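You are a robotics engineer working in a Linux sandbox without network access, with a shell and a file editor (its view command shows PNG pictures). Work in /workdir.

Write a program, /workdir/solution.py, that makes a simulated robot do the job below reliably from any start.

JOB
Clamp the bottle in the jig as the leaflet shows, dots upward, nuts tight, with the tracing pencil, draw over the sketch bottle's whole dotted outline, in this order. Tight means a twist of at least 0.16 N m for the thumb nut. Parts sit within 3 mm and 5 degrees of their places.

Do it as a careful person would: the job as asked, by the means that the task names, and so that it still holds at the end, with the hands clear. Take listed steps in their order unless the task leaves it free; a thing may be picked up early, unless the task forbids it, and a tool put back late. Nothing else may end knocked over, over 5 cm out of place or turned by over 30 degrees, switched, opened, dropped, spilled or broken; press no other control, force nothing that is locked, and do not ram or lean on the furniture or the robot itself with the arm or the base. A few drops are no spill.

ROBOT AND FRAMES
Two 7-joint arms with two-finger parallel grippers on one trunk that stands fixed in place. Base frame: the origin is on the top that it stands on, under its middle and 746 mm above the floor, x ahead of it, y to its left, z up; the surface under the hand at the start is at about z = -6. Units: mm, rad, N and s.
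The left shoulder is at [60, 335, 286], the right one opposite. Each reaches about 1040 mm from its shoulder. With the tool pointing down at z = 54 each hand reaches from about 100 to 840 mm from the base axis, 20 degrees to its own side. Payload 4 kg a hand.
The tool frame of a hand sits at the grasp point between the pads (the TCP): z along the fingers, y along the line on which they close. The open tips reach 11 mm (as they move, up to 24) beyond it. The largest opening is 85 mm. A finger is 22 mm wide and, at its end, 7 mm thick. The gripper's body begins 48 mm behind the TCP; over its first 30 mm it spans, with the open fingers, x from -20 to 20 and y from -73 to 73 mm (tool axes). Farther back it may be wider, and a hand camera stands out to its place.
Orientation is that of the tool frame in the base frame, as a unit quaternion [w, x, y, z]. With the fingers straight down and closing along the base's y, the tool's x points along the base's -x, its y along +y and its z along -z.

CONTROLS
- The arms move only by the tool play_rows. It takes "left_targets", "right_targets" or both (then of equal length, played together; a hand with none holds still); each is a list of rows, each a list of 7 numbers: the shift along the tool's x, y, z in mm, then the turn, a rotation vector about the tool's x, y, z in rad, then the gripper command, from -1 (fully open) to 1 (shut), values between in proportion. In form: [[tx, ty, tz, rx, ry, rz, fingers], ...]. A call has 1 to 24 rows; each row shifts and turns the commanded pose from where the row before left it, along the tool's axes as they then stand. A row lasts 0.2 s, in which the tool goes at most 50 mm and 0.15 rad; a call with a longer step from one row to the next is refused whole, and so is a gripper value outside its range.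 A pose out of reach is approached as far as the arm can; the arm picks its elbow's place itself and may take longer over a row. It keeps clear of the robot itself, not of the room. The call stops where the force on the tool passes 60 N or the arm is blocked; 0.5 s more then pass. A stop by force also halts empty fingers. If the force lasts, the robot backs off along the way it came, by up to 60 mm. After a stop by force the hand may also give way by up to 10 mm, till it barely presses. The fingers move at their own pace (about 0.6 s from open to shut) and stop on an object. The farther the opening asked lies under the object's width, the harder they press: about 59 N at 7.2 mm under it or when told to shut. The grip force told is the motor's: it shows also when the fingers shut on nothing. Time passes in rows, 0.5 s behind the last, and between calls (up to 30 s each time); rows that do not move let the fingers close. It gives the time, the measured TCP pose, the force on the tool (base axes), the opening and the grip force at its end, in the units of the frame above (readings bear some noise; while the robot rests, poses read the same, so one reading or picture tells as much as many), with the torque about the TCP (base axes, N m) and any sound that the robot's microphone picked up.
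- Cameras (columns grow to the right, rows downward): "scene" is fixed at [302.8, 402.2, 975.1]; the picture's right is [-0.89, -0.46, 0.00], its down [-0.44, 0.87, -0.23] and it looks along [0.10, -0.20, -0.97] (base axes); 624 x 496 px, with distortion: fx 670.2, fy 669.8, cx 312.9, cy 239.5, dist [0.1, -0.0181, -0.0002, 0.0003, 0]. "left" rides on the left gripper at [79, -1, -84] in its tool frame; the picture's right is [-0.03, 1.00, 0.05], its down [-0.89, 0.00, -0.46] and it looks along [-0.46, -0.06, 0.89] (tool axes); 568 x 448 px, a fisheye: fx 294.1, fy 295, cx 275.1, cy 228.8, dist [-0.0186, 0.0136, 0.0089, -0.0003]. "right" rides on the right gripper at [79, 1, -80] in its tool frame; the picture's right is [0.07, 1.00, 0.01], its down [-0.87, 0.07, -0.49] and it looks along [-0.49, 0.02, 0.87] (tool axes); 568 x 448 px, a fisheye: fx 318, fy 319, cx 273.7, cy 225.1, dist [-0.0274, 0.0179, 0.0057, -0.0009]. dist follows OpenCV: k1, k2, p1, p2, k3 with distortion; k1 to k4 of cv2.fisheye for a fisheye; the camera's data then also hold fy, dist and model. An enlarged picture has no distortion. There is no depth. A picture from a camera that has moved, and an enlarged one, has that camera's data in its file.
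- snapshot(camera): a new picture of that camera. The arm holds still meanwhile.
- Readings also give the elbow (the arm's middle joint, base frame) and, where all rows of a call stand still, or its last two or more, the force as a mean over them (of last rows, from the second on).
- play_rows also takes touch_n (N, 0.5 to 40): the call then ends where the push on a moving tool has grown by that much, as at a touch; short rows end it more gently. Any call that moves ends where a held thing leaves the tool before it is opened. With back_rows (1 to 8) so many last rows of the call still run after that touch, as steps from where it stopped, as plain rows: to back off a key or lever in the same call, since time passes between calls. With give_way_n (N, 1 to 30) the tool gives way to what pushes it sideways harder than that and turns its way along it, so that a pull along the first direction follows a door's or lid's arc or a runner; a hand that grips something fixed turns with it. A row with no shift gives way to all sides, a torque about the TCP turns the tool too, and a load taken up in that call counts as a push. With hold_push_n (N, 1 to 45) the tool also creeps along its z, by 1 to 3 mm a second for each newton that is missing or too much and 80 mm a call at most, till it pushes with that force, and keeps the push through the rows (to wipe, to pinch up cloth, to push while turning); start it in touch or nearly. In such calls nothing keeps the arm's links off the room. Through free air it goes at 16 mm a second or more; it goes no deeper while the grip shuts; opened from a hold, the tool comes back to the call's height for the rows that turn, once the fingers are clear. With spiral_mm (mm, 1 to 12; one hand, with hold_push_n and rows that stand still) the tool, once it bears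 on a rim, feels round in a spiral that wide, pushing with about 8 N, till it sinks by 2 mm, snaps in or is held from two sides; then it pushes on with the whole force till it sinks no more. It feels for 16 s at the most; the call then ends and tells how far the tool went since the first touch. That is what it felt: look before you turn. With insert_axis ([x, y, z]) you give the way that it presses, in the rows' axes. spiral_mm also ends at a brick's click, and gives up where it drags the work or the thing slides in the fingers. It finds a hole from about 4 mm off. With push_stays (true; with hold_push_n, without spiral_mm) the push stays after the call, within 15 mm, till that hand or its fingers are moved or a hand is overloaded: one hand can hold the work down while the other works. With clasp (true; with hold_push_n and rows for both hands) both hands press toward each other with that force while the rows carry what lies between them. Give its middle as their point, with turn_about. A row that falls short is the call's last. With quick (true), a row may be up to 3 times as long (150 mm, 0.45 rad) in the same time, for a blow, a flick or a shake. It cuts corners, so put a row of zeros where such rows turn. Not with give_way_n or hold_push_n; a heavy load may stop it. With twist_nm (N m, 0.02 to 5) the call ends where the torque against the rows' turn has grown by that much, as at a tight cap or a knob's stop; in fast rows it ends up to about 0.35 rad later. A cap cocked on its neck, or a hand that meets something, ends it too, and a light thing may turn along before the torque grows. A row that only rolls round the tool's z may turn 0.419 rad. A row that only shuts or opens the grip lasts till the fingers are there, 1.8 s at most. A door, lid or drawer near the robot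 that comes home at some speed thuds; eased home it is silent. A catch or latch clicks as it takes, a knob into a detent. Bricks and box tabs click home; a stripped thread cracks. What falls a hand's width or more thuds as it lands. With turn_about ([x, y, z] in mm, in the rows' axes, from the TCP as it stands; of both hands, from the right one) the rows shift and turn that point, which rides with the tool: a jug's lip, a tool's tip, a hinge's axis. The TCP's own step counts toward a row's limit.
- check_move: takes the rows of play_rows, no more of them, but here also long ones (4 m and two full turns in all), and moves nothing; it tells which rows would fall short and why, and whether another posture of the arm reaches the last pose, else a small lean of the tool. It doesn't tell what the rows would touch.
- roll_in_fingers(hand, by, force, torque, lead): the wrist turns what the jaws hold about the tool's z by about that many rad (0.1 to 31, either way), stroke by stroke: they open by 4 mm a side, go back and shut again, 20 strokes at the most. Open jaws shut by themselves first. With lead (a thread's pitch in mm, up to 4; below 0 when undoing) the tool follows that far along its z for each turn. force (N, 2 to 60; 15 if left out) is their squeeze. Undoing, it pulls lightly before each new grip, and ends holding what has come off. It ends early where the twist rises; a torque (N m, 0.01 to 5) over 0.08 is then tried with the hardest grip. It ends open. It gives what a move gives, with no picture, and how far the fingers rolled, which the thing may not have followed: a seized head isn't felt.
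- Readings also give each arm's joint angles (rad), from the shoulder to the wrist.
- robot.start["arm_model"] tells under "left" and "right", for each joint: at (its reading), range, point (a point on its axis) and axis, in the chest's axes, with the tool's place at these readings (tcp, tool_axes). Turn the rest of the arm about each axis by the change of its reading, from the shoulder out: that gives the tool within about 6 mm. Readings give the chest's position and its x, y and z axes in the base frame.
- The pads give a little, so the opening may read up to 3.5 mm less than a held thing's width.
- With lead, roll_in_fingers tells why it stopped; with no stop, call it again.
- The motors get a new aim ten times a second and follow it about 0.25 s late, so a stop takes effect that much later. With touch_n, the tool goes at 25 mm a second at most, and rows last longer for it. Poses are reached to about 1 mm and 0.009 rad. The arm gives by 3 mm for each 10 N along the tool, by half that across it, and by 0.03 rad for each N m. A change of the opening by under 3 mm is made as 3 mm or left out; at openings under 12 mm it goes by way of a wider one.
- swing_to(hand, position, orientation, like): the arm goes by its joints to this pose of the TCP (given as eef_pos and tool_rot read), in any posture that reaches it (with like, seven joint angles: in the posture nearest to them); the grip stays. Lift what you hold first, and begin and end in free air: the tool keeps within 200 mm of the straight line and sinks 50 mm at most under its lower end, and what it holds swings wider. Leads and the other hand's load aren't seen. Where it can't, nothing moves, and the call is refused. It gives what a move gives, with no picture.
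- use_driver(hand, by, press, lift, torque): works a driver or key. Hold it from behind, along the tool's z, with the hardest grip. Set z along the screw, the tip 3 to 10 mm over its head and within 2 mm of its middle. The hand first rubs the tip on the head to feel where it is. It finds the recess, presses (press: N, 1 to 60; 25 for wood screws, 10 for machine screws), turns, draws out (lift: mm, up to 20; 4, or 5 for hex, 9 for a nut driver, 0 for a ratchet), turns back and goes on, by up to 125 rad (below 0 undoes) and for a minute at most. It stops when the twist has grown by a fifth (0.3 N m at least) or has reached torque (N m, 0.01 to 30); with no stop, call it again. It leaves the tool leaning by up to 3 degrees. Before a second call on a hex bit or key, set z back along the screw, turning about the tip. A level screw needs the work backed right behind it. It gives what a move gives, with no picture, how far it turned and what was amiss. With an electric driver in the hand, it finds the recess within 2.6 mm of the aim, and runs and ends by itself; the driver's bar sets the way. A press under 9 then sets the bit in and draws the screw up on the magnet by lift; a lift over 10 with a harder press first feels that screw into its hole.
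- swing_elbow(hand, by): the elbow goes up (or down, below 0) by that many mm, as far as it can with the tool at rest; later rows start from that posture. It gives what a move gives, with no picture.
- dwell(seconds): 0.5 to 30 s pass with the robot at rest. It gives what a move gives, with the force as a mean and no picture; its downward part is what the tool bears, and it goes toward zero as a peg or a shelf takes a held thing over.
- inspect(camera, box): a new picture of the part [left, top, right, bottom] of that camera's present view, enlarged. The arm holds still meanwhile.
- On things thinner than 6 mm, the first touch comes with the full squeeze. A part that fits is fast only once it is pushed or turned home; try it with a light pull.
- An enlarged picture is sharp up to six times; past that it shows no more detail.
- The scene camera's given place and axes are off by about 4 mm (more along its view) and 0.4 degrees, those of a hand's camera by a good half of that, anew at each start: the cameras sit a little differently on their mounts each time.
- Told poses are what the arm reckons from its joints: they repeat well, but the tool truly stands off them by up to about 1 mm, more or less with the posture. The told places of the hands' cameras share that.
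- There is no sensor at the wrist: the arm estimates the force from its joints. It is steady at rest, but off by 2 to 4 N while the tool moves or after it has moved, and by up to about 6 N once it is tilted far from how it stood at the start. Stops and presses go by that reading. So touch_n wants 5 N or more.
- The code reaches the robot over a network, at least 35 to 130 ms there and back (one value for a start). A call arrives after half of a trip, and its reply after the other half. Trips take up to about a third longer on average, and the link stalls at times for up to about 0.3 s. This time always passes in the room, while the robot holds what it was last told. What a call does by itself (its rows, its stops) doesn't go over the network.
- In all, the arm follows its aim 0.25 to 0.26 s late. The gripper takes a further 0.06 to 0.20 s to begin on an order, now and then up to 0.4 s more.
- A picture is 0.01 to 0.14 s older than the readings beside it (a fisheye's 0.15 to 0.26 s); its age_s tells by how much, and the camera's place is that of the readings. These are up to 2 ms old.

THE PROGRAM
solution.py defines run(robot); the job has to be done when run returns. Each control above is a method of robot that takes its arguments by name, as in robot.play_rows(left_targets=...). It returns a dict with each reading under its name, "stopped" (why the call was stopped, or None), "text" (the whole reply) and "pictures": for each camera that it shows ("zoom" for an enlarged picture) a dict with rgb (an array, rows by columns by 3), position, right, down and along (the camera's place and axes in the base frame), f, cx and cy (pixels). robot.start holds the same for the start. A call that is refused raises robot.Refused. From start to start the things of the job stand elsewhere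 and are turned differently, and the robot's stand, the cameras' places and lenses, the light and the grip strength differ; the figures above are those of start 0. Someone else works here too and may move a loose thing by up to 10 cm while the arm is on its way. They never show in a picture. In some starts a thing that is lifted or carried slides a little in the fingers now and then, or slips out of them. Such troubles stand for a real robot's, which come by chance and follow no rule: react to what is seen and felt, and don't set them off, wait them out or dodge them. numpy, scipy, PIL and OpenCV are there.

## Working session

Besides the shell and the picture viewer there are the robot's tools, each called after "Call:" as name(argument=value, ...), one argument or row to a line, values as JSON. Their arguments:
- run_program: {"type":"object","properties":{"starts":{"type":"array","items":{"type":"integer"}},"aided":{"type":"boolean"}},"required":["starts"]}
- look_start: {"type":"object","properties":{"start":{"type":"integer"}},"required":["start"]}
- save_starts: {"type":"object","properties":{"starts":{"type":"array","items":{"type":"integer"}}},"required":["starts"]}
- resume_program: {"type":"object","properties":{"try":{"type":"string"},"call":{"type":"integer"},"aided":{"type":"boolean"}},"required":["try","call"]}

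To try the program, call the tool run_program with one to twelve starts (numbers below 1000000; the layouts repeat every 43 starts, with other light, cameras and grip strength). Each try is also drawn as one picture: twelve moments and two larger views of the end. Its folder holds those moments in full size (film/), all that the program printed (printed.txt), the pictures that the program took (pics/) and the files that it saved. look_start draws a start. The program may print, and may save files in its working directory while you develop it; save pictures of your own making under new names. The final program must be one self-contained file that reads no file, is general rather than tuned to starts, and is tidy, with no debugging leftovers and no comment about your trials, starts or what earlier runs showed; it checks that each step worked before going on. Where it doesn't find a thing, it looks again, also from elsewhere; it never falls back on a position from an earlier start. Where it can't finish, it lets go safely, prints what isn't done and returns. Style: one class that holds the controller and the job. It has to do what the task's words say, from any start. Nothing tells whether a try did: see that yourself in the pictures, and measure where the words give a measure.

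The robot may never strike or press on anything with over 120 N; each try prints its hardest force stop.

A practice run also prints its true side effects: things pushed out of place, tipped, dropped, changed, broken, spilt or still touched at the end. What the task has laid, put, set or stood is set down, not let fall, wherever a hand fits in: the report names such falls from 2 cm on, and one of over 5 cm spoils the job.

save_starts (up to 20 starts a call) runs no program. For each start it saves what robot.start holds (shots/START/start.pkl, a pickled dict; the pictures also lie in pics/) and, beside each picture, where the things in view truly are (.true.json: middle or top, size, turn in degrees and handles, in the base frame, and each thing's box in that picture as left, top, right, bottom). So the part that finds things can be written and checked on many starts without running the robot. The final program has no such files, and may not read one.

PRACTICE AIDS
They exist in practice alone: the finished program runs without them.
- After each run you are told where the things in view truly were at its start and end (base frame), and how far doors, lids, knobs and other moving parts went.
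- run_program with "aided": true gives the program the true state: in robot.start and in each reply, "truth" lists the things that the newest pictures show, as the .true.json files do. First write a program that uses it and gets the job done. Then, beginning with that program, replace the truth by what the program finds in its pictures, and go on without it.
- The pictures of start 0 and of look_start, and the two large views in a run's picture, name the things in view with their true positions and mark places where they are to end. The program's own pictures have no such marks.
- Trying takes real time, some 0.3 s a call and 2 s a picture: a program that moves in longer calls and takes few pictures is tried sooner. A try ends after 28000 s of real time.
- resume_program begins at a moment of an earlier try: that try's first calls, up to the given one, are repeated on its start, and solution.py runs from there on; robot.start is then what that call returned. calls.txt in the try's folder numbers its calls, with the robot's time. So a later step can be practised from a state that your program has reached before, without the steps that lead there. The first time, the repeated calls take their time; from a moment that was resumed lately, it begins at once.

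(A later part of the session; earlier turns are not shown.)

```bash
cd /workdir; cat > /tmp/a.py <<'E'
import pickle,json,glob,numpy as np
from PIL import Image
s=pickle.load(open('shots/0/start.pkl','rb'))
for k,v in s.items():
    if k=='pictures':
        for c,p in v.items(): print(c,{a:(b if a!='rgb' else b.shape) for a,b in p.items()})
    else: print(k,repr(v))
for i in range(20):
    T={}
    for f in glob.glob(f'shots/{i}/pics/*.true.json'):
        for t in json.load(open(f))['things']:
            T[(t['name'],tuple(t['centre']))]=t
    s=pickle.load(open(f'shots/{i}/start.pkl','rb'))
    print('---',i,s['left_eef_pos'],s['right_eef_pos'],s['pictures']['scene']['position'],s['pictures']['scene']['along'])
    for k in sorted(T): t=T[k];print('  ',t['name'],t['centre'],t['size'],t['yaw'],t['tilt'],t['foot_top_z'])
for g in range(2):
    W=Image.new('RGB',(624*3,496*3))
    for j in range(9):
        W.paste(Image.open(f'shots/{g*9+j}/pics/000_scene.png'),(624*(j%3),496*(j//3)))
    W.save(f'/tmp/m{g}.png')
E
python3 /tmp/a.py
```

```text
stopped None
text 'time: 0.0\nleft_eef_pos: [384.9, 515.6, 322.1]\nleft_tool_rot: [0.001, 0.0, 1.0, 0.001]\nleft_wrist_force: [0.0, 0.0, 0.0]\nleft_torque: [0.0, 0.0, 0.0]\nleft_opening: 85.1\nleft_finger_force: 0.0\nleft_joint angles: [-0.031, 0.168, 0.59, 1.649, -0.096, 1.351, -2.506]\nleft_elbow: [133.1, 339.0, 700.0]\nright_eef_pos: [373.7, 45.7, 250.7]\nright_tool_rot: [0.001, 0.0, 1.0, 0.001]\nright_wrist_force: [0.0, 0.0, 0.0]\nright_torque: [0.0, 0.0, 0.0]\nright_opening: 85.1\nright_finger_force: 0.0\nright_joint angles: [0.853, 0.473, -0.03, 1.424, 0.014, 1.244, 2.257]\nright_elbow: [190.4, -188.9, 660.9]\nchest position: [-0.0, -0.1, 285.9]\nchest axes: [[1.0, 0.0, 0.0], [0.0, 1.0, 0.0], [0.0, 0.0, 1.0]]'
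time 0.0
left_eef_pos [384.9, 515.6, 322.1]
left_tool_rot [0.001, 0.0, 1.0, 0.001]
left_wrist_force [0.0, 0.0, 0.0]
left_torque [0.0, 0.0, 0.0]
left_opening 85.1
left_finger_force 0.0
left_joint angles [-0.031, 0.168, 0.59, 1.649, -0.096, 1.351, -2.506]
left_elbow [133.1, 339.0, 700.0]
right_eef_pos [373.7, 45.7, 250.7]
right_tool_rot [0.001, 0.0, 1.0, 0.001]
right_wrist_force [0.0, 0.0, 0.0]
right_torque [0.0, 0.0, 0.0]
right_opening 85.1
right_finger_force 0.0
right_joint angles [0.853, 0.473, -0.03, 1.424, 0.014, 1.244, 2.257]
right_elbow [190.4, -188.9, 660.9]
chest position [-0.0, -0.1, 285.9]
chest axes [[1.0, 0.0, 0.0], [0.0, 1.0, 0.0], [0.0, 0.0, 1.0]]
scene {'position': array([302.8, 402.2, 975.1]), 'right': array([-0.8902, -0.4557,  0.    ]), 'down': array([-0.4439,  0.8671, -0.2262]), 'along': array([ 0.1031, -0.2013, -0.9741]), 'f': 670.2, 'cx': 312.9, 'cy': 239.5, 'fy': 669.8, 'dist': array([ 0.1   , -0.0181, -0.0002,  0.0003,  0.    ]), 'model': 'radial', 'age_s': 0.094, 'rgb': (496, 624, 3)}
right {'position': array([294.3,  46. , 332.4]), 'right': array([-0.0697,  0.9976, -0.0085]), 'down': array([0.8694, 0.0649, 0.4897]), 'along': array([ 0.4891,  0.0268, -0.8718]), 'f': 318.0, 'cx': 273.7, 'cy': 225.1, 'fy': 319.0, 'dist': array([-0.0274,  0.0179,  0.0057, -0.0009]), 'model': 'fisheye', 'age_s': 0.22, 'rgb': (448, 568, 3)}
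left {'position': array([305.9, 514.4, 406.3]), 'right': array([ 0.0284,  0.9984, -0.0497]), 'down': array([ 0.8886, -0.0024,  0.4588]), 'along': array([ 0.4578, -0.0572, -0.8871]), 'f': 294.1, 'cx': 275.1, 'cy': 228.8, 'fy': 295.0, 'dist': array([-0.0186,  0.0136,  0.0089, -0.0003]), 'model': 'fisheye', 'age_s': 0.186, 'rgb': (448, 568, 3)}
arm_model {'left': {'at': [-0.03054, 0.16773, 0.59027, 1.64969, -0.09529, 1.35176, -2.50664], 'range': [[-3.05433, 3.05433], [-2.19911, 2.19911], [-3.05433, 3.05433], [0.03491, 2.53073], [-3.05433, 3.05433], [-2.04204, 2.04204], [-3.05433, 3.05433]], 'point': [[60.0, 330.0, -128.3], [59.8, 335.4, 0.0], [94.7, 342.8, 207.5], [133.5, 338.7, 414.3], [301.0, 454.2, 368.7], [384.4, 515.4, 345.8], [384.7, 515.4, 178.4]], 'axis': [[0.0, 0.0, -1.0], [-0.0306, 0.9995, 0.0], [0.1668, 0.0051, 0.986], [-0.5739, 0.8136, 0.0929], [0.7861, 0.5791, -0.2159], [-0.5931, 0.8051, 0.0001], [0.0011, 0.0009, -1.0]], 'slides': [False, False, False, False, False, False, False], 'tcp': [384.8, 515.6, 36.3], 'tool_axes': [[-1.0, 0.0, -0.0011], [0.0, 1.0, 0.0009], [0.0011, 0.0009, -1.0]]}, 'right': {'at': [0.85364, 0.47229, -0.0295, 1.42384, 0.01466, 1.2439, 2.25706], 'range': [[-3.05433, 3.05433], [-2.19911, 2.19911], [-3.05433, 3.05433], [0.03491, 2.53073], [-3.05433, 3.05433], [-2.04204, 2.04204], [-3.05433, 3.05433]], 'point': [[60.0, -330.0, -128.3], [64.1, -333.5, 0.0], [131.8, -265.6, 187.4], [189.8, -189.4, 374.8], [310.0, -32.6, 308.3], [373.5, 45.2, 274.5], [373.6, 45.5, 107.0]], 'axis': [[0.0, 0.0, 1.0], [-0.7536, 0.6573, 0.0], [-0.299, -0.3429, -0.8905], [-0.7706, 0.6372, 0.0134], [-0.6006, -0.733, 0.3194], [-0.7736, 0.6337, -0.0004], [-0.0015, -0.0012, 1.0]], 'slides': [False, False, False, False, False, False, False], 'tcp': [373.8, 45.7, -35.0],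 'tool_axes': [[-1.0, -0.0001, -0.0015], [-0.0001, 1.0, 0.0012], [0.0015, 0.0012, -1.0]]}}
--- 0 [384.9, 515.6, 322.1] [373.7, 45.7, 250.7] [302.8 402.2 975.1] [ 0.1031 -0.2013 -0.9741]
   belly chock [421.0, 430.0, 9.0] [24.0, 92.0, 30.0] 34.0 0 [-6.0, 24.0]
   bottle rest [124.0, 108.0, 11.0] [150.0, 72.0, 34.0] 136.0 0 [-6.0, 28.0]
   clamp bar [466.0, 514.0, 6.0] [22.0, 92.0, 24.0] -33.0 0 [-6.0, 18.0]
   jig base [343.0, 252.0, 44.0] [230.0, 120.0, 100.0] 52.0 0 [-6.0, 94.0]
   neck chock [383.0, 109.0, 14.0] [22.0, 92.0, 40.0] -15.0 0 [-6.0, 34.0]
   pencil block [235.0, -17.0, 17.0] [50.0, 50.0, 46.0] -134.0 0 [-6.0, 40.0]
   sketch bottle [118.0, 115.0, 33.0] [53.0, 53.0, 165.0] -134.0 90 [0.0, 66.0]
   sketching leaflet [561.0, -5.0, 130.0] [429.0, 197.0, 271.0] -146.0 0 [-6.0, 265.0]
   thumb nut [518.0, 288.0, 1.0] [24.0, 24.0, 14.0] -144.0 0 [-6.0, 8.0]
   thumb nut [612.0, 292.0, 1.0] [24.0, 24.0, 14.0] 29.0 0 [-6.0, 8.0]
   tracing pencil [235.0, -17.0, 62.0] [113.0, 17.0, 17.0] -27.0 90 [6.0, 119.0]
--- 1 [365.3, 90.0, 341.1] [447.3, -309.2, 308.4] [  -7.6  -78.3 1046.8] [ 0.2348  0.0147 -0.9719]
   acrylic tub [748.0, -382.0, 27.0] [67.0, 67.0, 70.0] -95.0 0 [-8.0, 62.0]
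   art brush [698.0, -574.0, 117.0] [226.0, 9.0, 10.0] 22.0 95 [5.0, 230.0]
   art brush [700.0, -609.0, 119.0] [226.0, 9.0, 10.0] -55.0 84 [6.0, 232.0]
   art brush [708.0, -600.0, 119.0] [226.0, 9.0, 10.0] -22.0 87 [6.0, 232.0]
   art brush [708.0, -582.0, 119.0] [226.0, 9.0, 10.0] 25.0 90 [6.0, 232.0]
   belly chock [195.0, 206.0, 7.0] [24.0, 92.0, 30.0] -83.0 0 [-8.0, 22.0]
   bottle rest [299.0, -338.0, 9.0] [150.0, 72.0, 34.0] 154.0 0 [-8.0, 26.0]
   clamp bar [52.0, 176.0, 4.0] [22.0, 92.0, 24.0] -47.0 0 [-8.0, 16.0]
   jig base [183.0, -44.0, 42.0] [230.0, 120.0, 100.0] 78.0 0 [-8.0, 92.0]
   neck chock [414.0, -167.0, 12.0] [22.0, 92.0, 40.0] 27.0 0 [-8.0, 32.0]
   pencil block [330.0, -190.0, 15.0] [50.0, 50.0, 46.0] -94.0 0 [-8.0, 38.0]
   sketch bottle [291.0, -334.0, 31.0] [53.0, 53.0, 165.0] -116.0 90 [-2.0, 64.0]
   sketching leaflet [554.0, 110.0, 120.0] [405.0, 186.0, 256.0] -93.0 0 [-8.0, 248.0]
   thumb nut [363.0, -59.0, -1.0] [24.0, 24.0, 14.0] 143.0 0 [-8.0, 6.0]
   thumb nut [369.0, -7.0, -1.0] [24.0, 24.0, 14.0] -79.0 0 [-8.0, 6.0]
   tracing pencil [330.0, -190.0, 60.0] [113.0, 17.0, 17.0] -140.0 90 [4.0, 117.0]
--- 2 [446.8, 104.7, 249.8] [410.8, -355.7, 273.4] [-114.2  396.7  912.5] [ 0.3635 -0.3635 -0.8577]
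   art brush [672.0, -610.0, 122.0] [232.0, 10.0, 10.0] 28.0 95 [7.0, 237.0]
   art brush [684.0, -617.0, 124.0] [232.0, 10.0, 10.0] 31.0 90 [8.0, 240.0]
   art brush [685.0, -635.0, 124.0] [232.0, 10.0, 10.0] -17.0 87 [8.0, 240.0]
   belly chock [300.0, 180.0, 9.0] [24.0, 92.0, 30.0] -136.0 0 [-6.0, 24.0]
   bottle rest [255.0, -374.0, 11.0] [150.0, 72.0, 34.0] -166.0 0 [-6.0, 28.0]
   clamp bar [201.0, -287.0, 6.0] [22.0, 92.0, 24.0] 68.0 0 [-6.0, 18.0]
   jig base [181.0, -77.0, 44.0] [230.0, 120.0, 100.0] 112.0 0 [-6.0, 94.0]
   neck chock [95.0, 203.0, 14.0] [22.0, 92.0, 40.0] 164.0 0 [-6.0, 34.0]
   pencil block [385.0, -206.0, 17.0] [50.0, 50.0, 46.0] -62.0 0 [-6.0, 40.0]
   sketch bottle [246.0, -376.0, 33.0] [53.0, 53.0, 165.0] -76.0 90 [0.0, 66.0]
   sketching brush holder [664.0, -629.0, 71.0] [66.0, 64.0, 155.0] -67.0 0 [-6.0, 149.0]
   sketching leaflet [559.0, -27.0, 119.0] [395.0, 181.0, 250.0] -101.0 0 [-6.0, 244.0]
   thumb nut [373.0, -10.0, 1.0] [24.0, 24.0, 14.0] -155.0 0 [-6.0, 8.0]
   thumb nut [467.0, 212.0, 1.0] [24.0, 24.0, 14.0] -130.0 0 [-6.0, 8.0]
   tracing pencil [385.0, -206.0, 62.0] [113.0, 17.0, 17.0] -172.0 90 [5.0, 118.0]
--- 3 [451.5, -88.2, 254.9] [419.4, -499.5, 320.4] [  5.5 -42.  989.8] [ 0.2547 -0.2085 -0.9443]
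   acrylic tub [683.0, -684.0, 31.0] [76.0, 76.0, 80.0] -78.0 0 [-9.0, 70.0]
   art brush [562.0, -841.0, 121.0] [231.0, 10.0, 10.0] -121.0 84 [5.0, 236.0]
   art brush [574.0, -845.0, 120.0] [231.0, 10.0, 10.0] -89.0 87 [5.0, 236.0]
   art brush [591.0, -837.0, 120.0] [231.0, 10.0, 10.0] -37.0 90 [5.0, 236.0]
   art brush [593.0, -825.0, 119.0] [231.0, 10.0, 10.0] -44.0 95 [4.0, 233.0]
   belly chock [102.0, -77.0, 6.0] [24.0, 92.0, 30.0] 156.0 0 [-9.0, 21.0]
   bottle rest [172.0, -564.0, 8.0] [150.0, 72.0, 34.0] 149.0 0 [-9.0, 25.0]
   clamp bar [386.0, -263.0, 3.0] [22.0, 92.0, 24.0] -50.0 0 [-9.0, 15.0]
   jig base [269.0, -247.0, 41.0] [230.0, 120.0, 100.0] -90.0 0 [-9.0, 91.0]
   neck chock [370.0, -473.0, 11.0] [22.0, 92.0, 40.0] -169.0 0 [-9.0, 31.0]
   pencil block [234.0, -416.0, 14.0] [50.0, 50.0, 46.0] -100.0 0 [-9.0, 37.0]
   sketch bottle [164.0, -559.0, 30.0] [53.0, 53.0, 165.0] -121.0 90 [-4.0, 63.0]
   sketching leaflet [578.0, -173.0, 119.0] [405.0, 186.0, 256.0] -77.0 0 [-9.0, 247.0]
   thumb nut [319.0, 101.0, -2.0] [24.0, 24.0, 14.0] -146.0 0 [-9.0, 5.0]
   thumb nut [389.0, -126.0, -2.0] [24.0, 24.0, 14.0] 123.0 0 [-9.0, 5.0]
   tracing pencil [234.0, -416.0, 59.0] [113.0, 17.0, 17.0] 27.0 90 [2.0, 115.0]
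--- 4 [374.6, -34.9, 274.0] [413.9, -628.3, 276.3] [ 136.3 -383.  1054.9] [ 0.1018  0.0676 -0.9925]
   belly chock [193.0, -16.0, 8.0] [24.0, 92.0, 30.0] 140.0 0 [-7.0, 23.0]
   bottle rest [547.0, -456.0, 10.0] [150.0, 72.0, 34.0] -118.0 0 [-7.0, 27.0]
   clamp bar [384.0, -137.0, 5.0] [22.0, 92.0, 24.0] -35.0 0 [-7.0, 17.0]
   jig base [300.0, -229.0, 43.0] [230.0, 120.0, 100.0] -50.0 0 [-7.0, 93.0]
   neck chock [283.0, -490.0, 13.0] [22.0, 92.0, 40.0] -13.0 0 [-7.0, 33.0]
   pencil block [458.0, -319.0, 16.0] [50.0, 50.0, 46.0] -58.0 0 [-7.0, 39.0]
   sketch bottle [543.0, -465.0, 31.0] [53.0, 53.0, 165.0] -28.0 90 [-2.0, 65.0]
   sketching leaflet [547.0, -2.0, 121.0] [407.0, 187.0, 257.0] -56.0 0 [-7.0, 250.0]
   thumb nut [132.0, -286.0, 0.0] [24.0, 24.0, 14.0] -106.0 0 [-7.0, 7.0]
   thumb nut [146.0, -105.0, 0.0] [24.0, 24.0, 14.0] 34.0 0 [-7.0, 7.0]
   tracing pencil [458.0, -319.0, 61.0] [113.0, 17.0, 17.0] 120.0 90 [4.0, 117.0]
--- 5 [376.0, -2.3, 273.1] [372.8, -504.1, 315.7] [  95.1  -41.6 1003.4] [ 0.2446 -0.0552 -0.9681]
   art brush [605.0, -802.0, 121.0] [220.0, 9.0, 9.0] -102.0 84 [11.0, 231.0]
   art brush [617.0, -802.0, 121.0] [220.0, 9.0, 9.0] -70.0 87 [11.0, 231.0]
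   art brush [628.0, -778.0, 119.0] [220.0, 9.0, 9.0] -24.0 95 [10.0, 229.0]
   art brush [629.0, -790.0, 121.0] [220.0, 9.0, 9.0] -22.0 90 [11.0, 231.0]
   belly chock [385.0, 115.0, 13.0] [24.0, 92.0, 30.0] 172.0 0 [-2.0, 28.0]
   bottle rest [398.0, -441.0, 15.0] [150.0, 72.0, 34.0] -161.0 0 [-2.0, 32.0]
   clamp bar [179.0, -359.0, 10.0] [22.0, 92.0, 24.0] -38.0 0 [-2.0, 22.0]
   jig base [314.0, -186.0, 48.0] [230.0, 120.0, 100.0] 8.0 0 [-2.0, 98.0]
   neck chock [289.0, 101.0, 18.0] [22.0, 92.0, 40.0] -173.0 0 [-2.0, 38.0]
   pencil block [397.0, -304.0, 21.0] [50.0, 50.0, 46.0] -114.0 0 [-2.0, 44.0]
   sketch bottle [389.0, -445.0, 37.0] [53.0, 53.0, 165.0] -71.0 90 [3.0, 70.0]
   sketching brush holder [609.0, -782.0, 71.0] [63.0, 61.0, 147.0] -119.0 0 [-2.0, 144.0]
   sketching leaflet [592.0, -53.0, 126.0] [405.0, 186.0, 256.0] -98.0 0 [-2.0, 253.0]
   thumb nut [319.0, -59.0, 5.0] [24.0, 24.0, 14.0] -13.0 0 [-2.0, 12.0]
   thumb nut [394.0, 20.0, 5.0] [24.0, 24.0, 14.0] 176.0 0 [-2.0, 12.0]
   tracing pencil [397.0, -304.0, 66.0] [113.0, 17.0, 17.0] 167.0 90 [9.0, 122.0]
--- 6 [445.6, 112.7, 265.6] [551.8, -297.5, 252.9] [-391.4 -286.2  803.8] [ 0.5546  0.3115 -0.7716]
   belly chock [404.0, 240.0, 14.0] [24.0, 92.0, 30.0] -75.0 0 [-1.0, 29.0]
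   clamp bar [162.0, -136.0, 11.0] [22.0, 92.0, 24.0] -34.0 0 [-1.0, 23.0]
   jig base [217.0, 13.0, 49.0] [230.0, 120.0, 100.0] 147.0 0 [-1.0, 99.0]
   neck chock [350.0, 118.0, 19.0] [22.0, 92.0, 40.0] -39.0 0 [-1.0, 39.0]
   sketch bottle [-58.0, -193.0, 38.0] [53.0, 53.0, 165.0] -144.0 90 [5.0, 71.0]
   sketching leaflet [433.0, -196.0, 134.0] [427.0, 196.0, 270.0] -112.0 0 [-1.0, 269.0]
   thumb nut [55.0, 128.0, 6.0] [24.0, 24.0, 14.0] 36.0 0 [-1.0, 13.0]
   thumb nut [114.0, 167.0, 6.0] [24.0, 24.0, 14.0] -38.0 0 [-1.0, 13.0]
   tracing pencil [31.0, -122.0, 67.0] [113.0, 17.0, 17.0] -145.0 90 [11.0, 124.0]
--- 7 [538.0, -74.0, 303.6] [466.2, -512.0, 249.2] [-240.   237.4  707.3] [ 0.5555 -0.5102 -0.6566]
   acrylic tub [763.0, -606.0, 31.0] [67.0, 67.0, 70.0] -100.0 0 [-4.0, 66.0]
   art brush [648.0, -817.0, 131.0] [243.0, 10.0, 10.0] 25.0 95 [10.0, 252.0]
   art brush [652.0, -854.0, 133.0] [243.0, 10.0, 10.0] -52.0 84 [11.0, 254.0]
   art brush [659.0, -824.0, 133.0] [243.0, 10.0, 10.0] 31.0 90 [11.0, 254.0]
   art brush [661.0, -844.0, 133.0] [243.0, 10.0, 10.0] -20.0 87 [11.0, 254.0]
   belly chock [495.0, -454.0, 11.0] [24.0, 92.0, 30.0] 120.0 0 [-4.0, 26.0]
   bottle rest [299.0, -585.0, 13.0] [150.0, 72.0, 34.0] 172.0 0 [-4.0, 30.0]
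   clamp bar [215.0, 2.0, 8.0] [22.0, 92.0, 24.0] 56.0 0 [-4.0, 20.0]
   jig base [272.0, -250.0, 46.0] [230.0, 120.0, 100.0] -166.0 0 [-4.0, 96.0]
   neck chock [84.0, -73.0, 16.0] [22.0, 92.0, 40.0] -90.0 0 [-4.0, 36.0]
   pencil block [319.0, -395.0, 19.0] [50.0, 50.0, 46.0] -68.0 0 [-4.0, 42.0]
   sketch bottle [289.0, -584.0, 35.0] [53.0, 53.0, 165.0] -98.0 90 [2.0, 68.0]
   sketching leaflet [554.0, -109.0, 139.0] [452.0, 207.0, 286.0] -83.0 0 [-4.0, 282.0]
   thumb nut [307.0, -45.0, 3.0] [24.0, 24.0, 14.0] 122.0 0 [-4.0, 10.0]
   thumb nut [386.0, -67.0, 3.0] [24.0, 24.0, 14.0] 2.0 0 [-4.0, 10.0]
   tracing pencil [319.0, -395.0, 64.0] [113.0, 17.0, 17.0] 57.0 90 [8.0, 121.0]
--- 8 [368.8, -74.1, 329.0] [444.0, -478.9, 258.8] [ -64.1 -377.1 1416.7] [ 0.3219  0.1069 -0.9407]
   belly chock [226.0, -205.0, 13.0] [24.0, 92.0, 30.0] -78.0 0 [-2.0, 28.0]
   bottle rest [507.0, -529.0, 15.0] [150.0, 72.0, 34.0] -112.0 0 [-2.0, 32.0]
   clamp bar [168.0, -77.0, 10.0] [22.0, 92.0, 24.0] 95.0 0 [-2.0, 22.0]
   jig base [379.0, -269.0, 48.0] [230.0, 120.0, 100.0] -133.0 0 [-2.0, 98.0]
   neck chock [392.0, -477.0, 18.0] [22.0, 92.0, 40.0] -49.0 0 [-2.0, 38.0]
   pencil block [507.0, -354.0, 21.0] [50.0, 50.0, 46.0] -62.0 0 [-2.0, 44.0]
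   sketch bottle [504.0, -538.0, 36.0] [53.0, 53.0, 165.0] -22.0 90 [3.0, 70.0]
   sketching leaflet [575.0, -5.0, 137.0] [441.0, 202.0, 278.0] -43.0 0 [-2.0, 276.0]
   thumb nut [260.0, -106.0, 5.0] [24.0, 24.0, 14.0] -91.0 0 [-2.0, 12.0]
   thumb nut [300.0, 138.0, 5.0] [24.0, 24.0, 14.0] -96.0 0 [-2.0, 12.0]
   tracing pencil [507.0, -354.0, 66.0] [113.0, 17.0, 17.0] -38.0 90 [9.0, 122.0]
--- 9 [445.0, 116.6, 318.3] [561.4, -396.7, 248.2] [ -50.9  -94.3 1039.7] [ 0.3017  0.0844 -0.9497]
   acrylic tub [741.0, -462.0, 33.0] [68.0, 68.0, 71.0] -96.0 0 [-3.0, 68.0]
   art brush [664.0, -645.0, 126.0] [229.0, 9.0, 10.0] -144.0 84 [12.0, 241.0]
   art brush [673.0, -653.0, 126.0] [229.0, 9.0, 10.0] -112.0 87 [11.0, 241.0]
   art brush [691.0, -652.0, 126.0] [229.0, 9.0, 10.0] -61.0 90 [11.0, 241.0]
   art brush [699.0, -642.0, 124.0] [229.0, 9.0, 10.0] -67.0 95 [10.0, 238.0]
   belly chock [231.0, 164.0, 12.0] [24.0, 92.0, 30.0] 70.0 0 [-3.0, 27.0]
   bottle rest [403.0, -331.0, 14.0] [150.0, 72.0, 34.0] -161.0 0 [-3.0, 31.0]
   clamp bar [416.0, 65.0, 9.0] [22.0, 92.0, 24.0] -161.0 0 [-3.0, 21.0]
   jig base [187.0, -13.0, 47.0] [230.0, 120.0, 100.0] 46.0 0 [-3.0, 97.0]
   neck chock [239.0, -231.0, 17.0] [22.0, 92.0, 40.0] 20.0 0 [-3.0, 37.0]
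   sketch bottle [394.0, -334.0, 36.0] [53.0, 53.0, 165.0] -71.0 90 [3.0, 69.0]
   sketching brush holder [681.0, -632.0, 74.0] [65.0, 64.0, 153.0] -162.0 0 [-3.0, 150.0]
   sketching leaflet [555.0, 131.0, 128.0] [415.0, 190.0, 262.0] -86.0 0 [-3.0, 260.0]
   thumb nut [101.0, 254.0, 4.0] [24.0, 24.0, 14.0] -141.0 0 [-3.0, 11.0]
   thumb nut [368.0, 223.0, 4.0] [24.0, 24.0, 14.0] -11.0 0 [-3.0, 11.0]
   tracing pencil [471.0, -154.0, 65.0] [113.0, 17.0, 17.0] -163.0 90 [9.0, 122.0]
--- 10 [374.1, -38.4, 340.6] [448.1, -604.5, 253.6] [ 125.8 -305.9 1002.5] [ 0.1942  0.133  -0.9719]
   belly chock [300.0, 54.0, 7.0] [24.0, 92.0, 30.0] 32.0 0 [-8.0, 22.0]
   bottle rest [586.0, -437.0, 9.0] [150.0, 72.0, 34.0] -125.0 0 [-8.0, 26.0]
   clamp bar [44.0, -189.0, 4.0] [22.0, 92.0, 24.0] -13.0 0 [-8.0, 16.0]
   jig base [373.0, -267.0, 42.0] [230.0, 120.0, 100.0] -163.0 0 [-8.0, 92.0]
   neck chock [427.0, -438.0, 12.0] [22.0, 92.0, 40.0] -17.0 0 [-8.0, 32.0]
   pencil block [559.0, -282.0, 15.0] [50.0, 50.0, 46.0] -56.0 0 [-8.0, 38.0]
   sketch bottle [581.0, -445.0, 31.0] [53.0, 53.0, 165.0] -35.0 90 [-2.0, 64.0]
   sketching leaflet [572.0, -20.0, 117.0] [397.0, 182.0, 251.0] -41.0 0 [-8.0, 243.0]
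   thumb nut [142.0, 30.0, -1.0] [24.0, 24.0, 14.0] 10.0 0 [-8.0, 6.0]
   thumb nut [401.0, -98.0, -1.0] [24.0, 24.0, 14.0] 96.0 0 [-8.0, 6.0]
   tracing pencil [559.0, -282.0, 60.0] [113.0, 17.0, 17.0] -172.0 90 [4.0, 117.0]
--- 11 [543.1, -12.6, 320.9] [431.8, -637.9, 295.4] [ 381.1 -639.5  978.1] [-0.0699  0.3999 -0.9139]
   belly chock [367.0, -96.0, 12.0] [24.0, 92.0, 30.0] -124.0 0 [-3.0, 27.0]
   bottle rest [485.0, -482.0, 14.0] [150.0, 72.0, 34.0] -100.0 0 [-3.0, 31.0]
   clamp bar [616.0, -551.0, 9.0] [22.0, 92.0, 24.0] -44.0 0 [-3.0, 21.0]
   jig base [298.0, -322.0, 47.0] [230.0, 120.0, 100.0] -177.0 0 [-3.0, 97.0]
   neck chock [230.0, -102.0, 17.0] [22.0, 92.0, 40.0] -45.0 0 [-3.0, 37.0]
   pencil block [531.0, -248.0, 20.0] [50.0, 50.0, 46.0] -69.0 0 [-3.0, 43.0]
   sketch bottle [484.0, -491.0, 36.0] [53.0, 53.0, 165.0] -10.0 90 [3.0, 69.0]
   sketching leaflet [547.0, -54.0, 133.0] [429.0, 197.0, 271.0] -42.0 0 [-3.0, 268.0]
   thumb nut [210.0, 13.0, 4.0] [24.0, 24.0, 14.0] 112.0 0 [-3.0, 11.0]
   thumb nut [394.0, -173.0, 4.0] [24.0, 24.0, 14.0] -39.0 0 [-3.0, 11.0]
   tracing pencil [531.0, -248.0, 65.0] [113.0, 17.0, 17.0] -109.0 90 [9.0, 122.0]
--- 12 [455.8, 598.8, 269.8] [376.0, 12.9, 331.4] [ 171.4  341.9 1038.9] [ 0.141  -0.1151 -0.9833]
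   belly chock [455.0, 411.0, 6.0] [24.0, 92.0, 30.0] 120.0 0 [-9.0, 21.0]
   bottle rest [257.0, -58.0, 8.0] [150.0, 72.0, 34.0] 140.0 0 [-9.0, 25.0]
   clamp bar [738.0, 369.0, 3.0] [22.0, 92.0, 24.0] 4.0 0 [-9.0, 15.0]
   jig base [321.0, 285.0, 41.0] [230.0, 120.0, 100.0] 9.0 0 [-9.0, 91.0]
   neck chock [193.0, 156.0, 11.0] [22.0, 92.0, 40.0] -154.0 0 [-9.0, 31.0]
   pencil block [384.0, 98.0, 14.0] [50.0, 50.0, 46.0] -159.0 0 [-9.0, 37.0]
   sketch bottle [250.0, -52.0, 30.0] [53.0, 53.0, 165.0] -130.0 90 [-3.0, 63.0]
   sketching leaflet [624.0, 12.0, 120.0] [406.0, 186.0, 257.0] -131.0 0 [-9.0, 248.0]
   thumb nut [474.0, 157.0, -2.0] [24.0, 24.0, 14.0] 163.0 0 [-9.0, 5.0]
   thumb nut [548.0, 171.0, -2.0] [24.0, 24.0, 14.0] -56.0 0 [-9.0, 5.0]
   tracing pencil [384.0, 98.0, 59.0] [113.0, 17.0, 17.0] 151.0 90 [3.0, 116.0]
--- 13 [483.9, 425.9, 264.6] [374.7, 35.7, 268.3] [ -74.9  171.7 1304.5] [ 0.2798 -0.0054 -0.96  ]
   belly chock [142.0, 96.0, 11.0] [24.0, 92.0, 30.0] -150.0 0 [-4.0, 26.0]
   bottle rest [123.0, -101.0, 13.0] [150.0, 72.0, 34.0] 110.0 0 [-4.0, 30.0]
   clamp bar [148.0, 284.0, 8.0] [22.0, 92.0, 24.0] 123.0 0 [-4.0, 20.0]
   jig base [325.0, 86.0, 46.0] [230.0, 120.0, 100.0] -123.0 0 [-4.0, 96.0]
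   neck chock [474.0, 201.0, 16.0] [22.0, 92.0, 40.0] 78.0 0 [-4.0, 36.0]
   pencil block [227.0, -38.0, 19.0] [50.0, 50.0, 46.0] -128.0 0 [-4.0, 42.0]
   sketch bottle [119.0, -92.0, 34.0] [53.0, 53.0, 165.0] -160.0 90 [1.0, 68.0]
   sketching leaflet [521.0, -39.0, 128.0] [419.0, 192.0, 265.0] -120.0 0 [-4.0, 260.0]
   thumb nut [313.0, 447.0, 3.0] [24.0, 24.0, 14.0] -129.0 0 [-4.0, 10.0]
   thumb nut [359.0, 299.0, 3.0] [24.0, 24.0, 14.0] -35.0 0 [-4.0, 10.0]
   tracing pencil [227.0, -38.0, 64.0] [113.0, 17.0, 17.0] 178.0 90 [7.0, 120.0]
--- 14 [498.1, 217.1, 250.5] [446.4, -110.0, 314.1] [ 140.2  351.7 1017.6] [ 0.2262 -0.3359 -0.9143]
   belly chock [299.0, 244.0, 10.0] [24.0, 92.0, 30.0] -20.0 0 [-5.0, 25.0]
   clamp bar [639.0, -3.0, 7.0] [22.0, 92.0, 24.0] 173.0 0 [-5.0, 19.0]
   jig base [414.0, 69.0, 45.0] [230.0, 120.0, 100.0] -178.0 0 [-5.0, 95.0]
   neck chock [437.0, 213.0, 15.0] [22.0, 92.0, 40.0] 111.0 0 [-5.0, 35.0]
   pencil block [237.0, -16.0, 18.0] [50.0, 50.0, 46.0] 168.0 0 [-5.0, 41.0]
   sketch bottle [124.0, 7.0, 34.0] [53.0, 53.0, 165.0] 176.0 90 [1.0, 67.0]
   sketching leaflet [536.0, -212.0, 121.0] [398.0, 183.0, 252.0] 177.0 0 [-5.0, 247.0]
   thumb nut [459.0, -61.0, 2.0] [24.0, 24.0, 14.0] 153.0 0 [-5.0, 9.0]
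   thumb nut [513.0, -46.0, 2.0] [24.0, 24.0, 14.0] -3.0 0 [-5.0, 9.0]
   tracing pencil [237.0, -16.0, 63.0] [113.0, 17.0, 17.0] -162.0 90 [7.0, 120.0]
--- 15 [487.5, 573.6, 258.3] [371.0, 63.3, 314.5] [  -5.1  -84.4 1038.7] [ 0.1332  0.3762 -0.9169]
   belly chock [211.0, 383.0, 7.0] [24.0, 92.0, 30.0] -117.0 0 [-8.0, 22.0]
   bottle rest [185.0, -57.0, 9.0] [150.0, 72.0, 34.0] 171.0 0 [-8.0, 26.0]
   clamp bar [235.0, 480.0, 4.0] [22.0, 92.0, 24.0] 12.0 0 [-8.0, 16.0]
   jig base [203.0, 215.0, 42.0] [230.0, 120.0, 100.0] -101.0 0 [-8.0, 92.0]
   neck chock [19.0, 134.0, 12.0] [22.0, 92.0, 40.0] 17.0 0 [-8.0, 32.0]
   pencil block [346.0, 63.0, 15.0] [50.0, 50.0, 46.0] -74.0 0 [-8.0, 38.0]
   sketch bottle [176.0, -55.0, 30.0] [53.0, 53.0, 165.0] -99.0 90 [-3.0, 64.0]
   sketching leaflet [533.0, 230.0, 135.0] [453.0, 208.0, 286.0] -91.0 0 [-8.0, 278.0]
   thumb nut [280.0, 145.0, -1.0] [24.0, 24.0, 14.0] -137.0 0 [-8.0, 6.0]
   thumb nut [350.0, 265.0, -1.0] [24.0, 24.0, 14.0] -172.0 0 [-8.0, 6.0]
   tracing pencil [346.0, 63.0, 60.0] [113.0, 17.0, 17.0] -101.0 90 [3.0, 116.0]
--- 16 [477.1, 260.5, 295.2] [448.2, -102.5, 244.1] [ 474.1  518.7 1342.6] [-0.0226 -0.3177 -0.9479]
   belly chock [585.0, 74.0, 7.0] [24.0, 92.0, 30.0] 73.0 0 [-8.0, 22.0]
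   clamp bar [334.0, 197.0, 4.0] [22.0, 92.0, 24.0] -67.0 0 [-8.0, 16.0]
   jig base [371.0, 67.0, 42.0] [230.0, 120.0, 100.0] -175.0 0 [-8.0, 92.0]
   neck chock [695.0, 131.0, 12.0] [22.0, 92.0, 40.0] 169.0 0 [-8.0, 32.0]
   pencil block [151.0, -30.0, 15.0] [50.0, 50.0, 46.0] 154.0 0 [-8.0, 38.0]
   sketch bottle [96.0, 170.0, 31.0] [53.0, 53.0, 165.0] 171.0 90 [-2.0, 64.0]
   sketching leaflet [469.0, -249.0, 121.0] [406.0, 186.0, 257.0] 172.0 0 [-8.0, 249.0]
   thumb nut [309.0, -44.0, -1.0] [24.0, 24.0, 14.0] -52.0 0 [-8.0, 6.0]
   thumb nut [619.0, -47.0, -1.0] [24.0, 24.0, 14.0] 105.0 0 [-8.0, 6.0]
   tracing pencil [151.0, -30.0, 60.0] [113.0, 17.0, 17.0] -166.0 90 [4.0, 117.0]
--- 17 [459.9, 425.9, 281.4] [375.3, 22.0, 255.3] [ 420.2  174.3 1038.2] [-0.2559 -0.1147 -0.9599]
   belly chock [271.0, -85.0, 8.0] [24.0, 92.0, 30.0] 0.0 0 [-7.0, 23.0]
   bottle rest [210.0, 309.0, 10.0] [150.0, 72.0, 34.0] 10.0 0 [-7.0, 27.0]
   clamp bar [64.0, -232.0, 5.0] [22.0, 92.0, 24.0] -59.0 0 [-7.0, 17.0]
   jig base [162.0, 84.0, 43.0] [230.0, 120.0, 100.0] 87.0 0 [-7.0, 93.0]
   neck chock [277.0, 151.0, 13.0] [22.0, 92.0, 40.0] -1.0 0 [-7.0, 33.0]
   pencil block [47.0, 171.0, 16.0] [50.0, 50.0, 46.0] 69.0 0 [-7.0, 39.0]
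   sketch bottle [219.0, 311.0, 32.0] [53.0, 53.0, 165.0] 100.0 90 [-1.0, 65.0]
   thumb nut [61.0, -60.0, 0.0] [24.0, 24.0, 14.0] -176.0 0 [-7.0, 7.0]
   thumb nut [160.0, -71.0, 0.0] [24.0, 24.0, 14.0] -7.0 0 [-7.0, 7.0]
   tracing pencil [47.0, 171.0, 61.0] [113.0, 17.0, 17.0] -151.0 90 [5.0, 118.0]
--- 18 [418.2, 625.6, 278.1] [370.1, 68.9, 315.2] [ 39.3 248.1 992.5] [ 0.3626  0.0159 -0.9318]
   belly chock [135.0, 204.0, 10.0] [24.0, 92.0, 30.0] -21.0 0 [-5.0, 25.0]
   bottle rest [157.0, -7.0, 12.0] [150.0, 72.0, 34.0] 120.0 0 [-5.0, 29.0]
   clamp bar [398.0, 457.0, 7.0] [22.0, 92.0, 24.0] -49.0 0 [-5.0, 19.0]
   jig base [334.0, 269.0, 45.0] [230.0, 120.0, 100.0] -141.0 0 [-5.0, 95.0]
   neck chock [475.0, 358.0, 15.0] [22.0, 92.0, 40.0] 64.0 0 [-5.0, 35.0]
   pencil block [273.0, 86.0, 18.0] [50.0, 50.0, 46.0] -113.0 0 [-5.0, 41.0]
   sketch bottle [152.0, 2.0, 34.0] [53.0, 53.0, 165.0] -150.0 90 [1.0, 67.0]
   sketching leaflet [520.0, 54.0, 130.0] [427.0, 196.0, 270.0] -128.0 0 [-5.0, 265.0]
   thumb nut [639.0, 447.0, 2.0] [24.0, 24.0, 14.0] 149.0 0 [-5.0, 9.0]
   thumb nut [655.0, 367.0, 2.0] [24.0, 24.0, 14.0] -150.0 0 [-5.0, 9.0]
   tracing pencil [273.0, 86.0, 63.0] [113.0, 17.0, 17.0] -71.0 90 [6.0, 119.0]
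--- 19 [540.0, -58.5, 333.6] [381.6, -536.5, 324.0] [ 453.5 -562.9 1020.2] [-0.1011  0.2359 -0.9665]
   belly chock [630.0, -269.0, 13.0] [24.0, 92.0, 30.0] 45.0 0 [-2.0, 28.0]
   bottle rest [548.0, -540.0, 15.0] [150.0, 72.0, 34.0] -111.0 0 [-2.0, 32.0]
   clamp bar [118.0, -4.0, 10.0] [22.0, 92.0, 24.0] 121.0 0 [-2.0, 22.0]
   jig base [274.0, -366.0, 48.0] [230.0, 120.0, 100.0] 148.0 0 [-2.0, 98.0]
   neck chock [401.0, -136.0, 18.0] [22.0, 92.0, 40.0] -75.0 0 [-2.0, 38.0]
   pencil block [509.0, -417.0, 21.0] [50.0, 50.0, 46.0] -63.0 0 [-2.0, 44.0]
   sketch bottle [545.0, -549.0, 36.0] [53.0, 53.0, 165.0] -21.0 90 [3.0, 70.0]
   sketching leaflet [602.0, -3.0, 135.0] [436.0, 200.0, 275.0] -35.0 0 [-2.0, 273.0]
   thumb nut [172.0, -105.0, 5.0] [24.0, 24.0, 14.0] -18.0 0 [-2.0, 12.0]
   thumb nut [435.0, -224.0, 5.0] [24.0, 24.0, 14.0] -140.0 0 [-2.0, 12.0]
   tracing pencil [509.0, -417.0, 66.0] [113.0, 17.0, 17.0] 78.0 90 [9.0, 122.0]
```

View /tmp/m0.png

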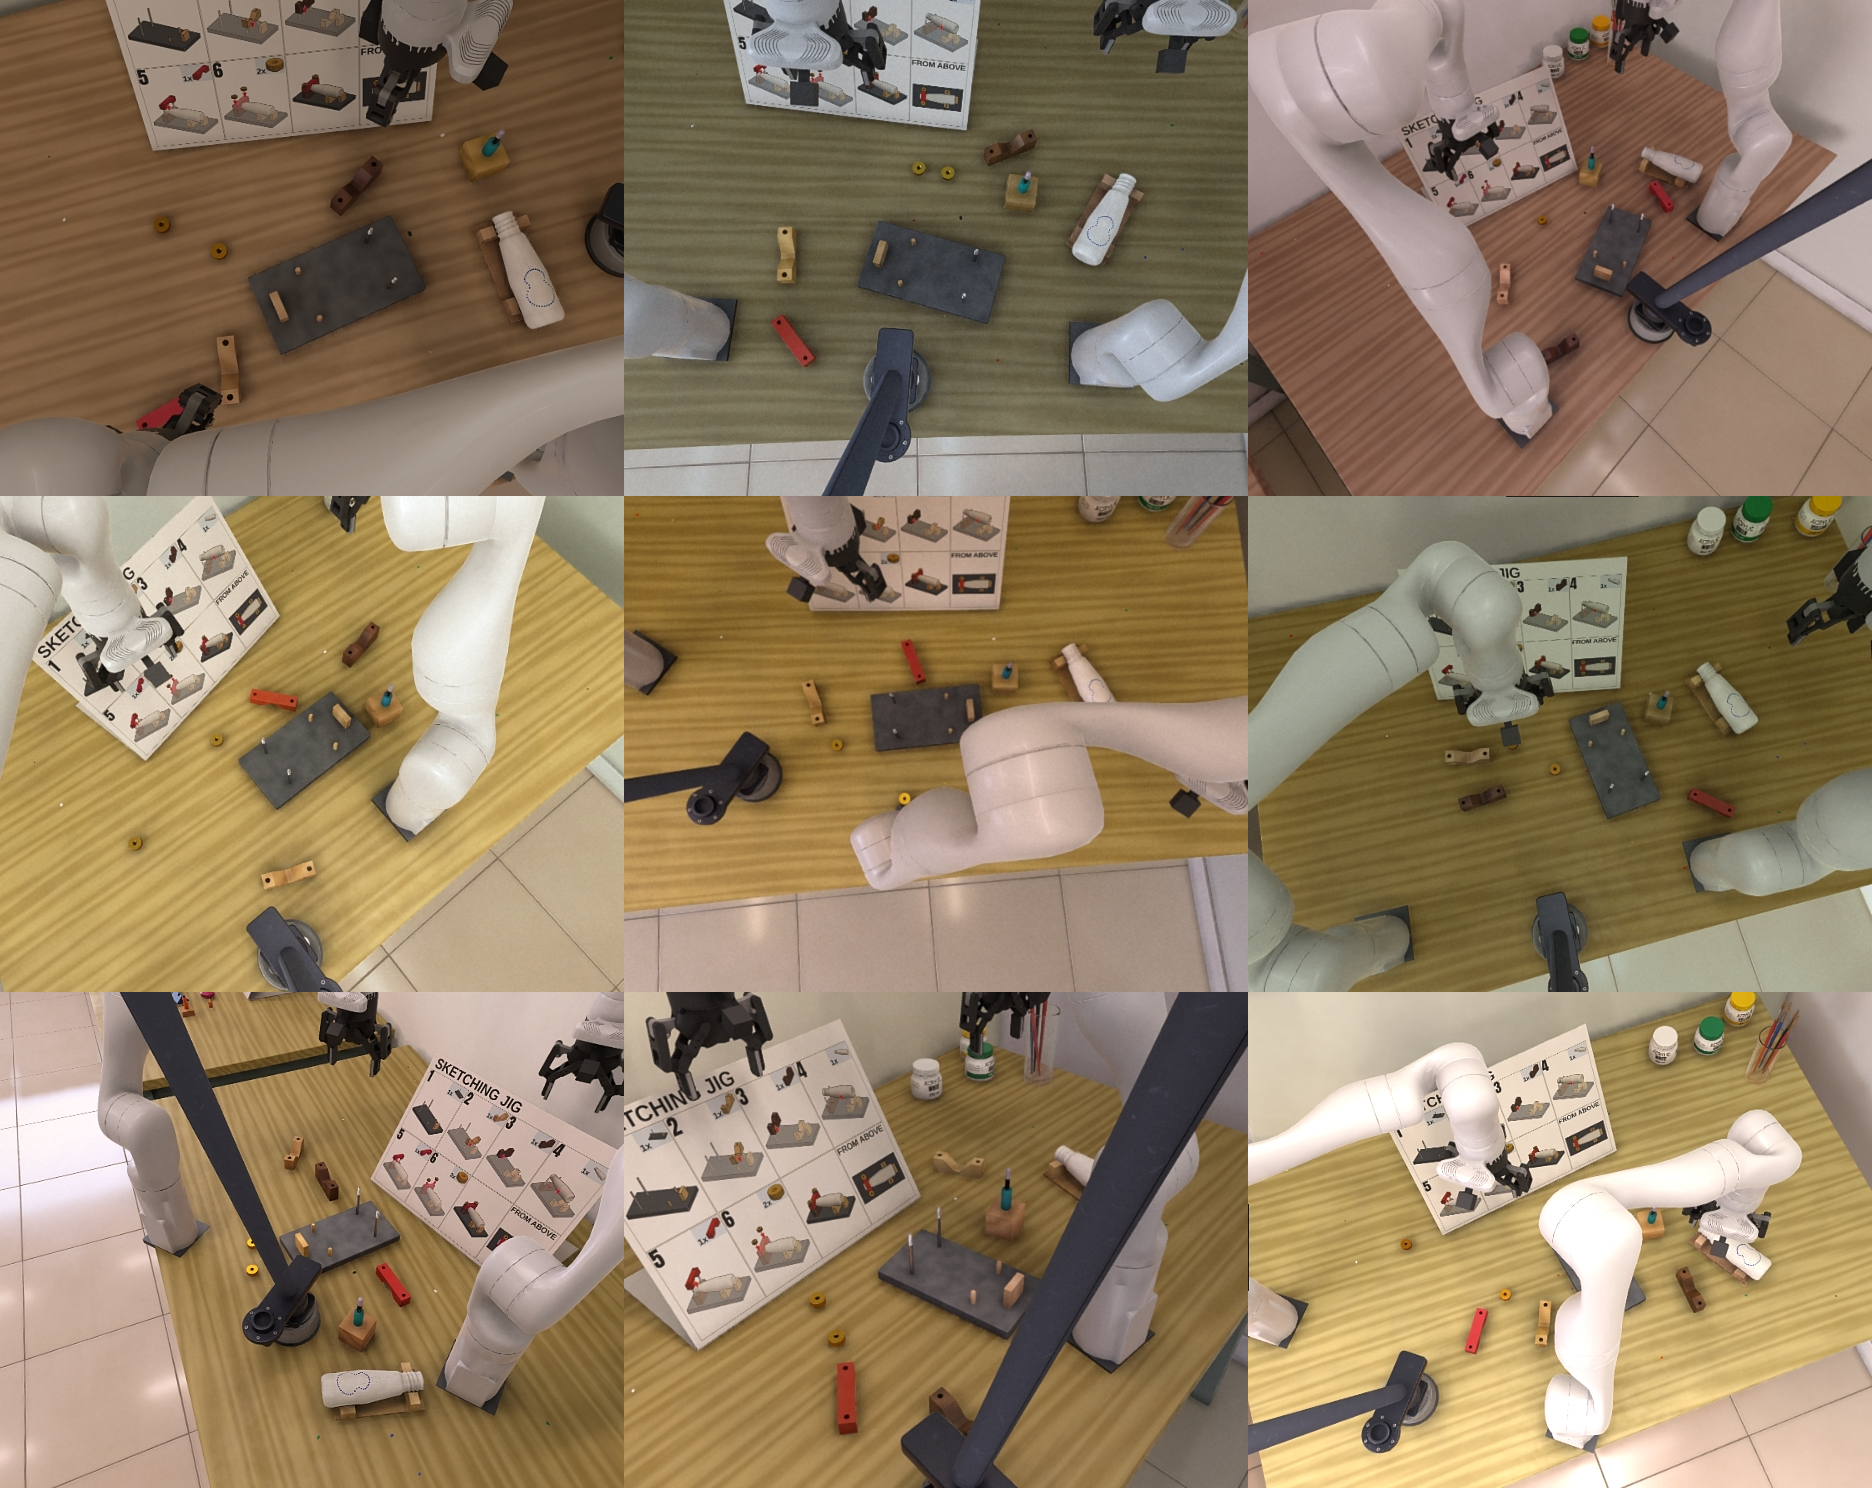

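```bash
cd /workdir; ls
```

```text
pics
shots
start0
```

Call:
save_starts(
  starts=[30,31,32,33,34,35,36,37,38,39,40,41,42],
)

```text
shots/30: start.pkl, pics/000_scene.true.json, pics/000_right.true.json, pics/000_left.true.json
shots/31: start.pkl, pics/000_scene.true.json, pics/000_right.true.json, pics/000_left.true.json
shots/32: start.pkl, pics/000_scene.true.json, pics/000_right.true.json, pics/000_left.true.json
shots/33: start.pkl, pics/000_scene.true.json, pics/000_right.true.json, pics/000_left.true.json
shots/34: start.pkl, pics/000_scene.true.json, pics/000_right.true.json, pics/000_left.true.json
shots/35: start.pkl, pics/000_scene.true.json, pics/000_right.true.json, pics/000_left.true.json
shots/36: start.pkl, pics/000_scene.true.json, pics/000_right.true.json, pics/000_left.true.json
shots/37: start.pkl, pics/000_scene.true.json, pics/000_right.true.json, pics/000_left.true.json
shots/38: start.pkl, pics/000_scene.true.json, pics/000_right.true.json, pics/000_left.true.json
shots/39: start.pkl, pics/000_scene.true.json, pics/000_right.true.json, pics/000_left.true.json
shots/40: start.pkl, pics/000_scene.true.json, pics/000_right.true.json, pics/000_left.true.json
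shots/41: start.pkl, pics/000_scene.true.json, pics/000_right.true.json, pics/000_left.true.json
shots/42: start.pkl, pics/000_scene.true.json, pics/000_right.true.json, pics/000_left.true.json
```

```bash
cd /workdir; mkdir -p dev; cat > dev/lay.py <<'E'
import pickle,json,glob,numpy as np,cv2
def truth(i):
    T={}
    for f in glob.glob(f'/workdir/shots/{i}/pics/*.true.json'):
        for t in json.load(open(f))['things']:
            T[(t['name'],tuple(t['centre']))]=t
    return list(T.values())
if __name__=='__main__':
    col={'jig base':(90,90,90),'belly chock':(100,180,230),'neck chock':(30,50,100),'clamp bar':(0,0,255),'thumb nut':(0,180,200),'sketch bottle':(255,0,0),'bottle rest':(150,150,200),'pencil block':(200,200,0),'sketching leaflet':(0,150,0)}
    S=0.2;W=380;H=220
    M=np.full((H*9,W*5,3),255,np.uint8)
    names=set()
    for i in range(43):
        im=M[H*(i//5):H*(i//5+1),W*(i%5):W*(i%5+1)]
        P=lambda x,y:(int(W/2-y*S),int(H-45-x*S))
        cv2.rectangle(im,(0,0),(W-1,H-1),(0,0,0));cv2.putText(im,str(i),(3,15),0,.5,(0,0,0))
        for b in [(60,330),(60,-330),(0,0)]:cv2.circle(im,P(*b),9,(0,0,0),-1)
        for t in truth(i):
            names.add((t['name'],tuple(t['size']) if t['name'] in col and 'leaf' not in t['name'] else 0,t['tilt'] if t['name'] in col else 0))
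            a=np.radians(t['yaw']);sx,sy=t['size'][:2]
            if t['name']=='sketch bottle': sy=165
            if 'pencil'==t['name'][-6:] or 'art brush'==t['name']: continue
            R=np.array([[np.cos(a),-np.sin(a)],[np.sin(a),np.cos(a)]])
            pts=[P(*(R@np.array([u*sx/2,v*sy/2])+t['centre'][:2])) for u,v in[(1,1),(1,-1),(-1,-1),(-1,1)]]
            cv2.polylines(im,[np.array(pts)],True,col.get(t['name'],(200,0,200)),1)
            if t['name']=='jig base': cv2.line(im,pts[0],pts[1],(0,0,0),3)
    cv2.imwrite('/tmp/lay.png',M)
    for n in sorted(names,key=str):print(n)
E
python3 dev/lay.py
```

```text
('acrylic tub', 0, 0)
('art brush', 0, 0)
('belly chock', (24.0, 92.0, 30.0), 0)
('bottle rest', (150.0, 72.0, 34.0), 0)
('clamp bar', (22.0, 92.0, 24.0), 0)
('jig base', (230.0, 120.0, 100.0), 0)
('neck chock', (22.0, 92.0, 40.0), 0)
('pencil block', (50.0, 50.0, 46.0), 0)
('sketch bottle', (53.0, 53.0, 165.0), 90)
('sketching brush holder', 0, 0)
('sketching leaflet', 0, 0)
('thumb nut', (24.0, 24.0, 14.0), 0)
('tracing pencil', 0, 0)
```

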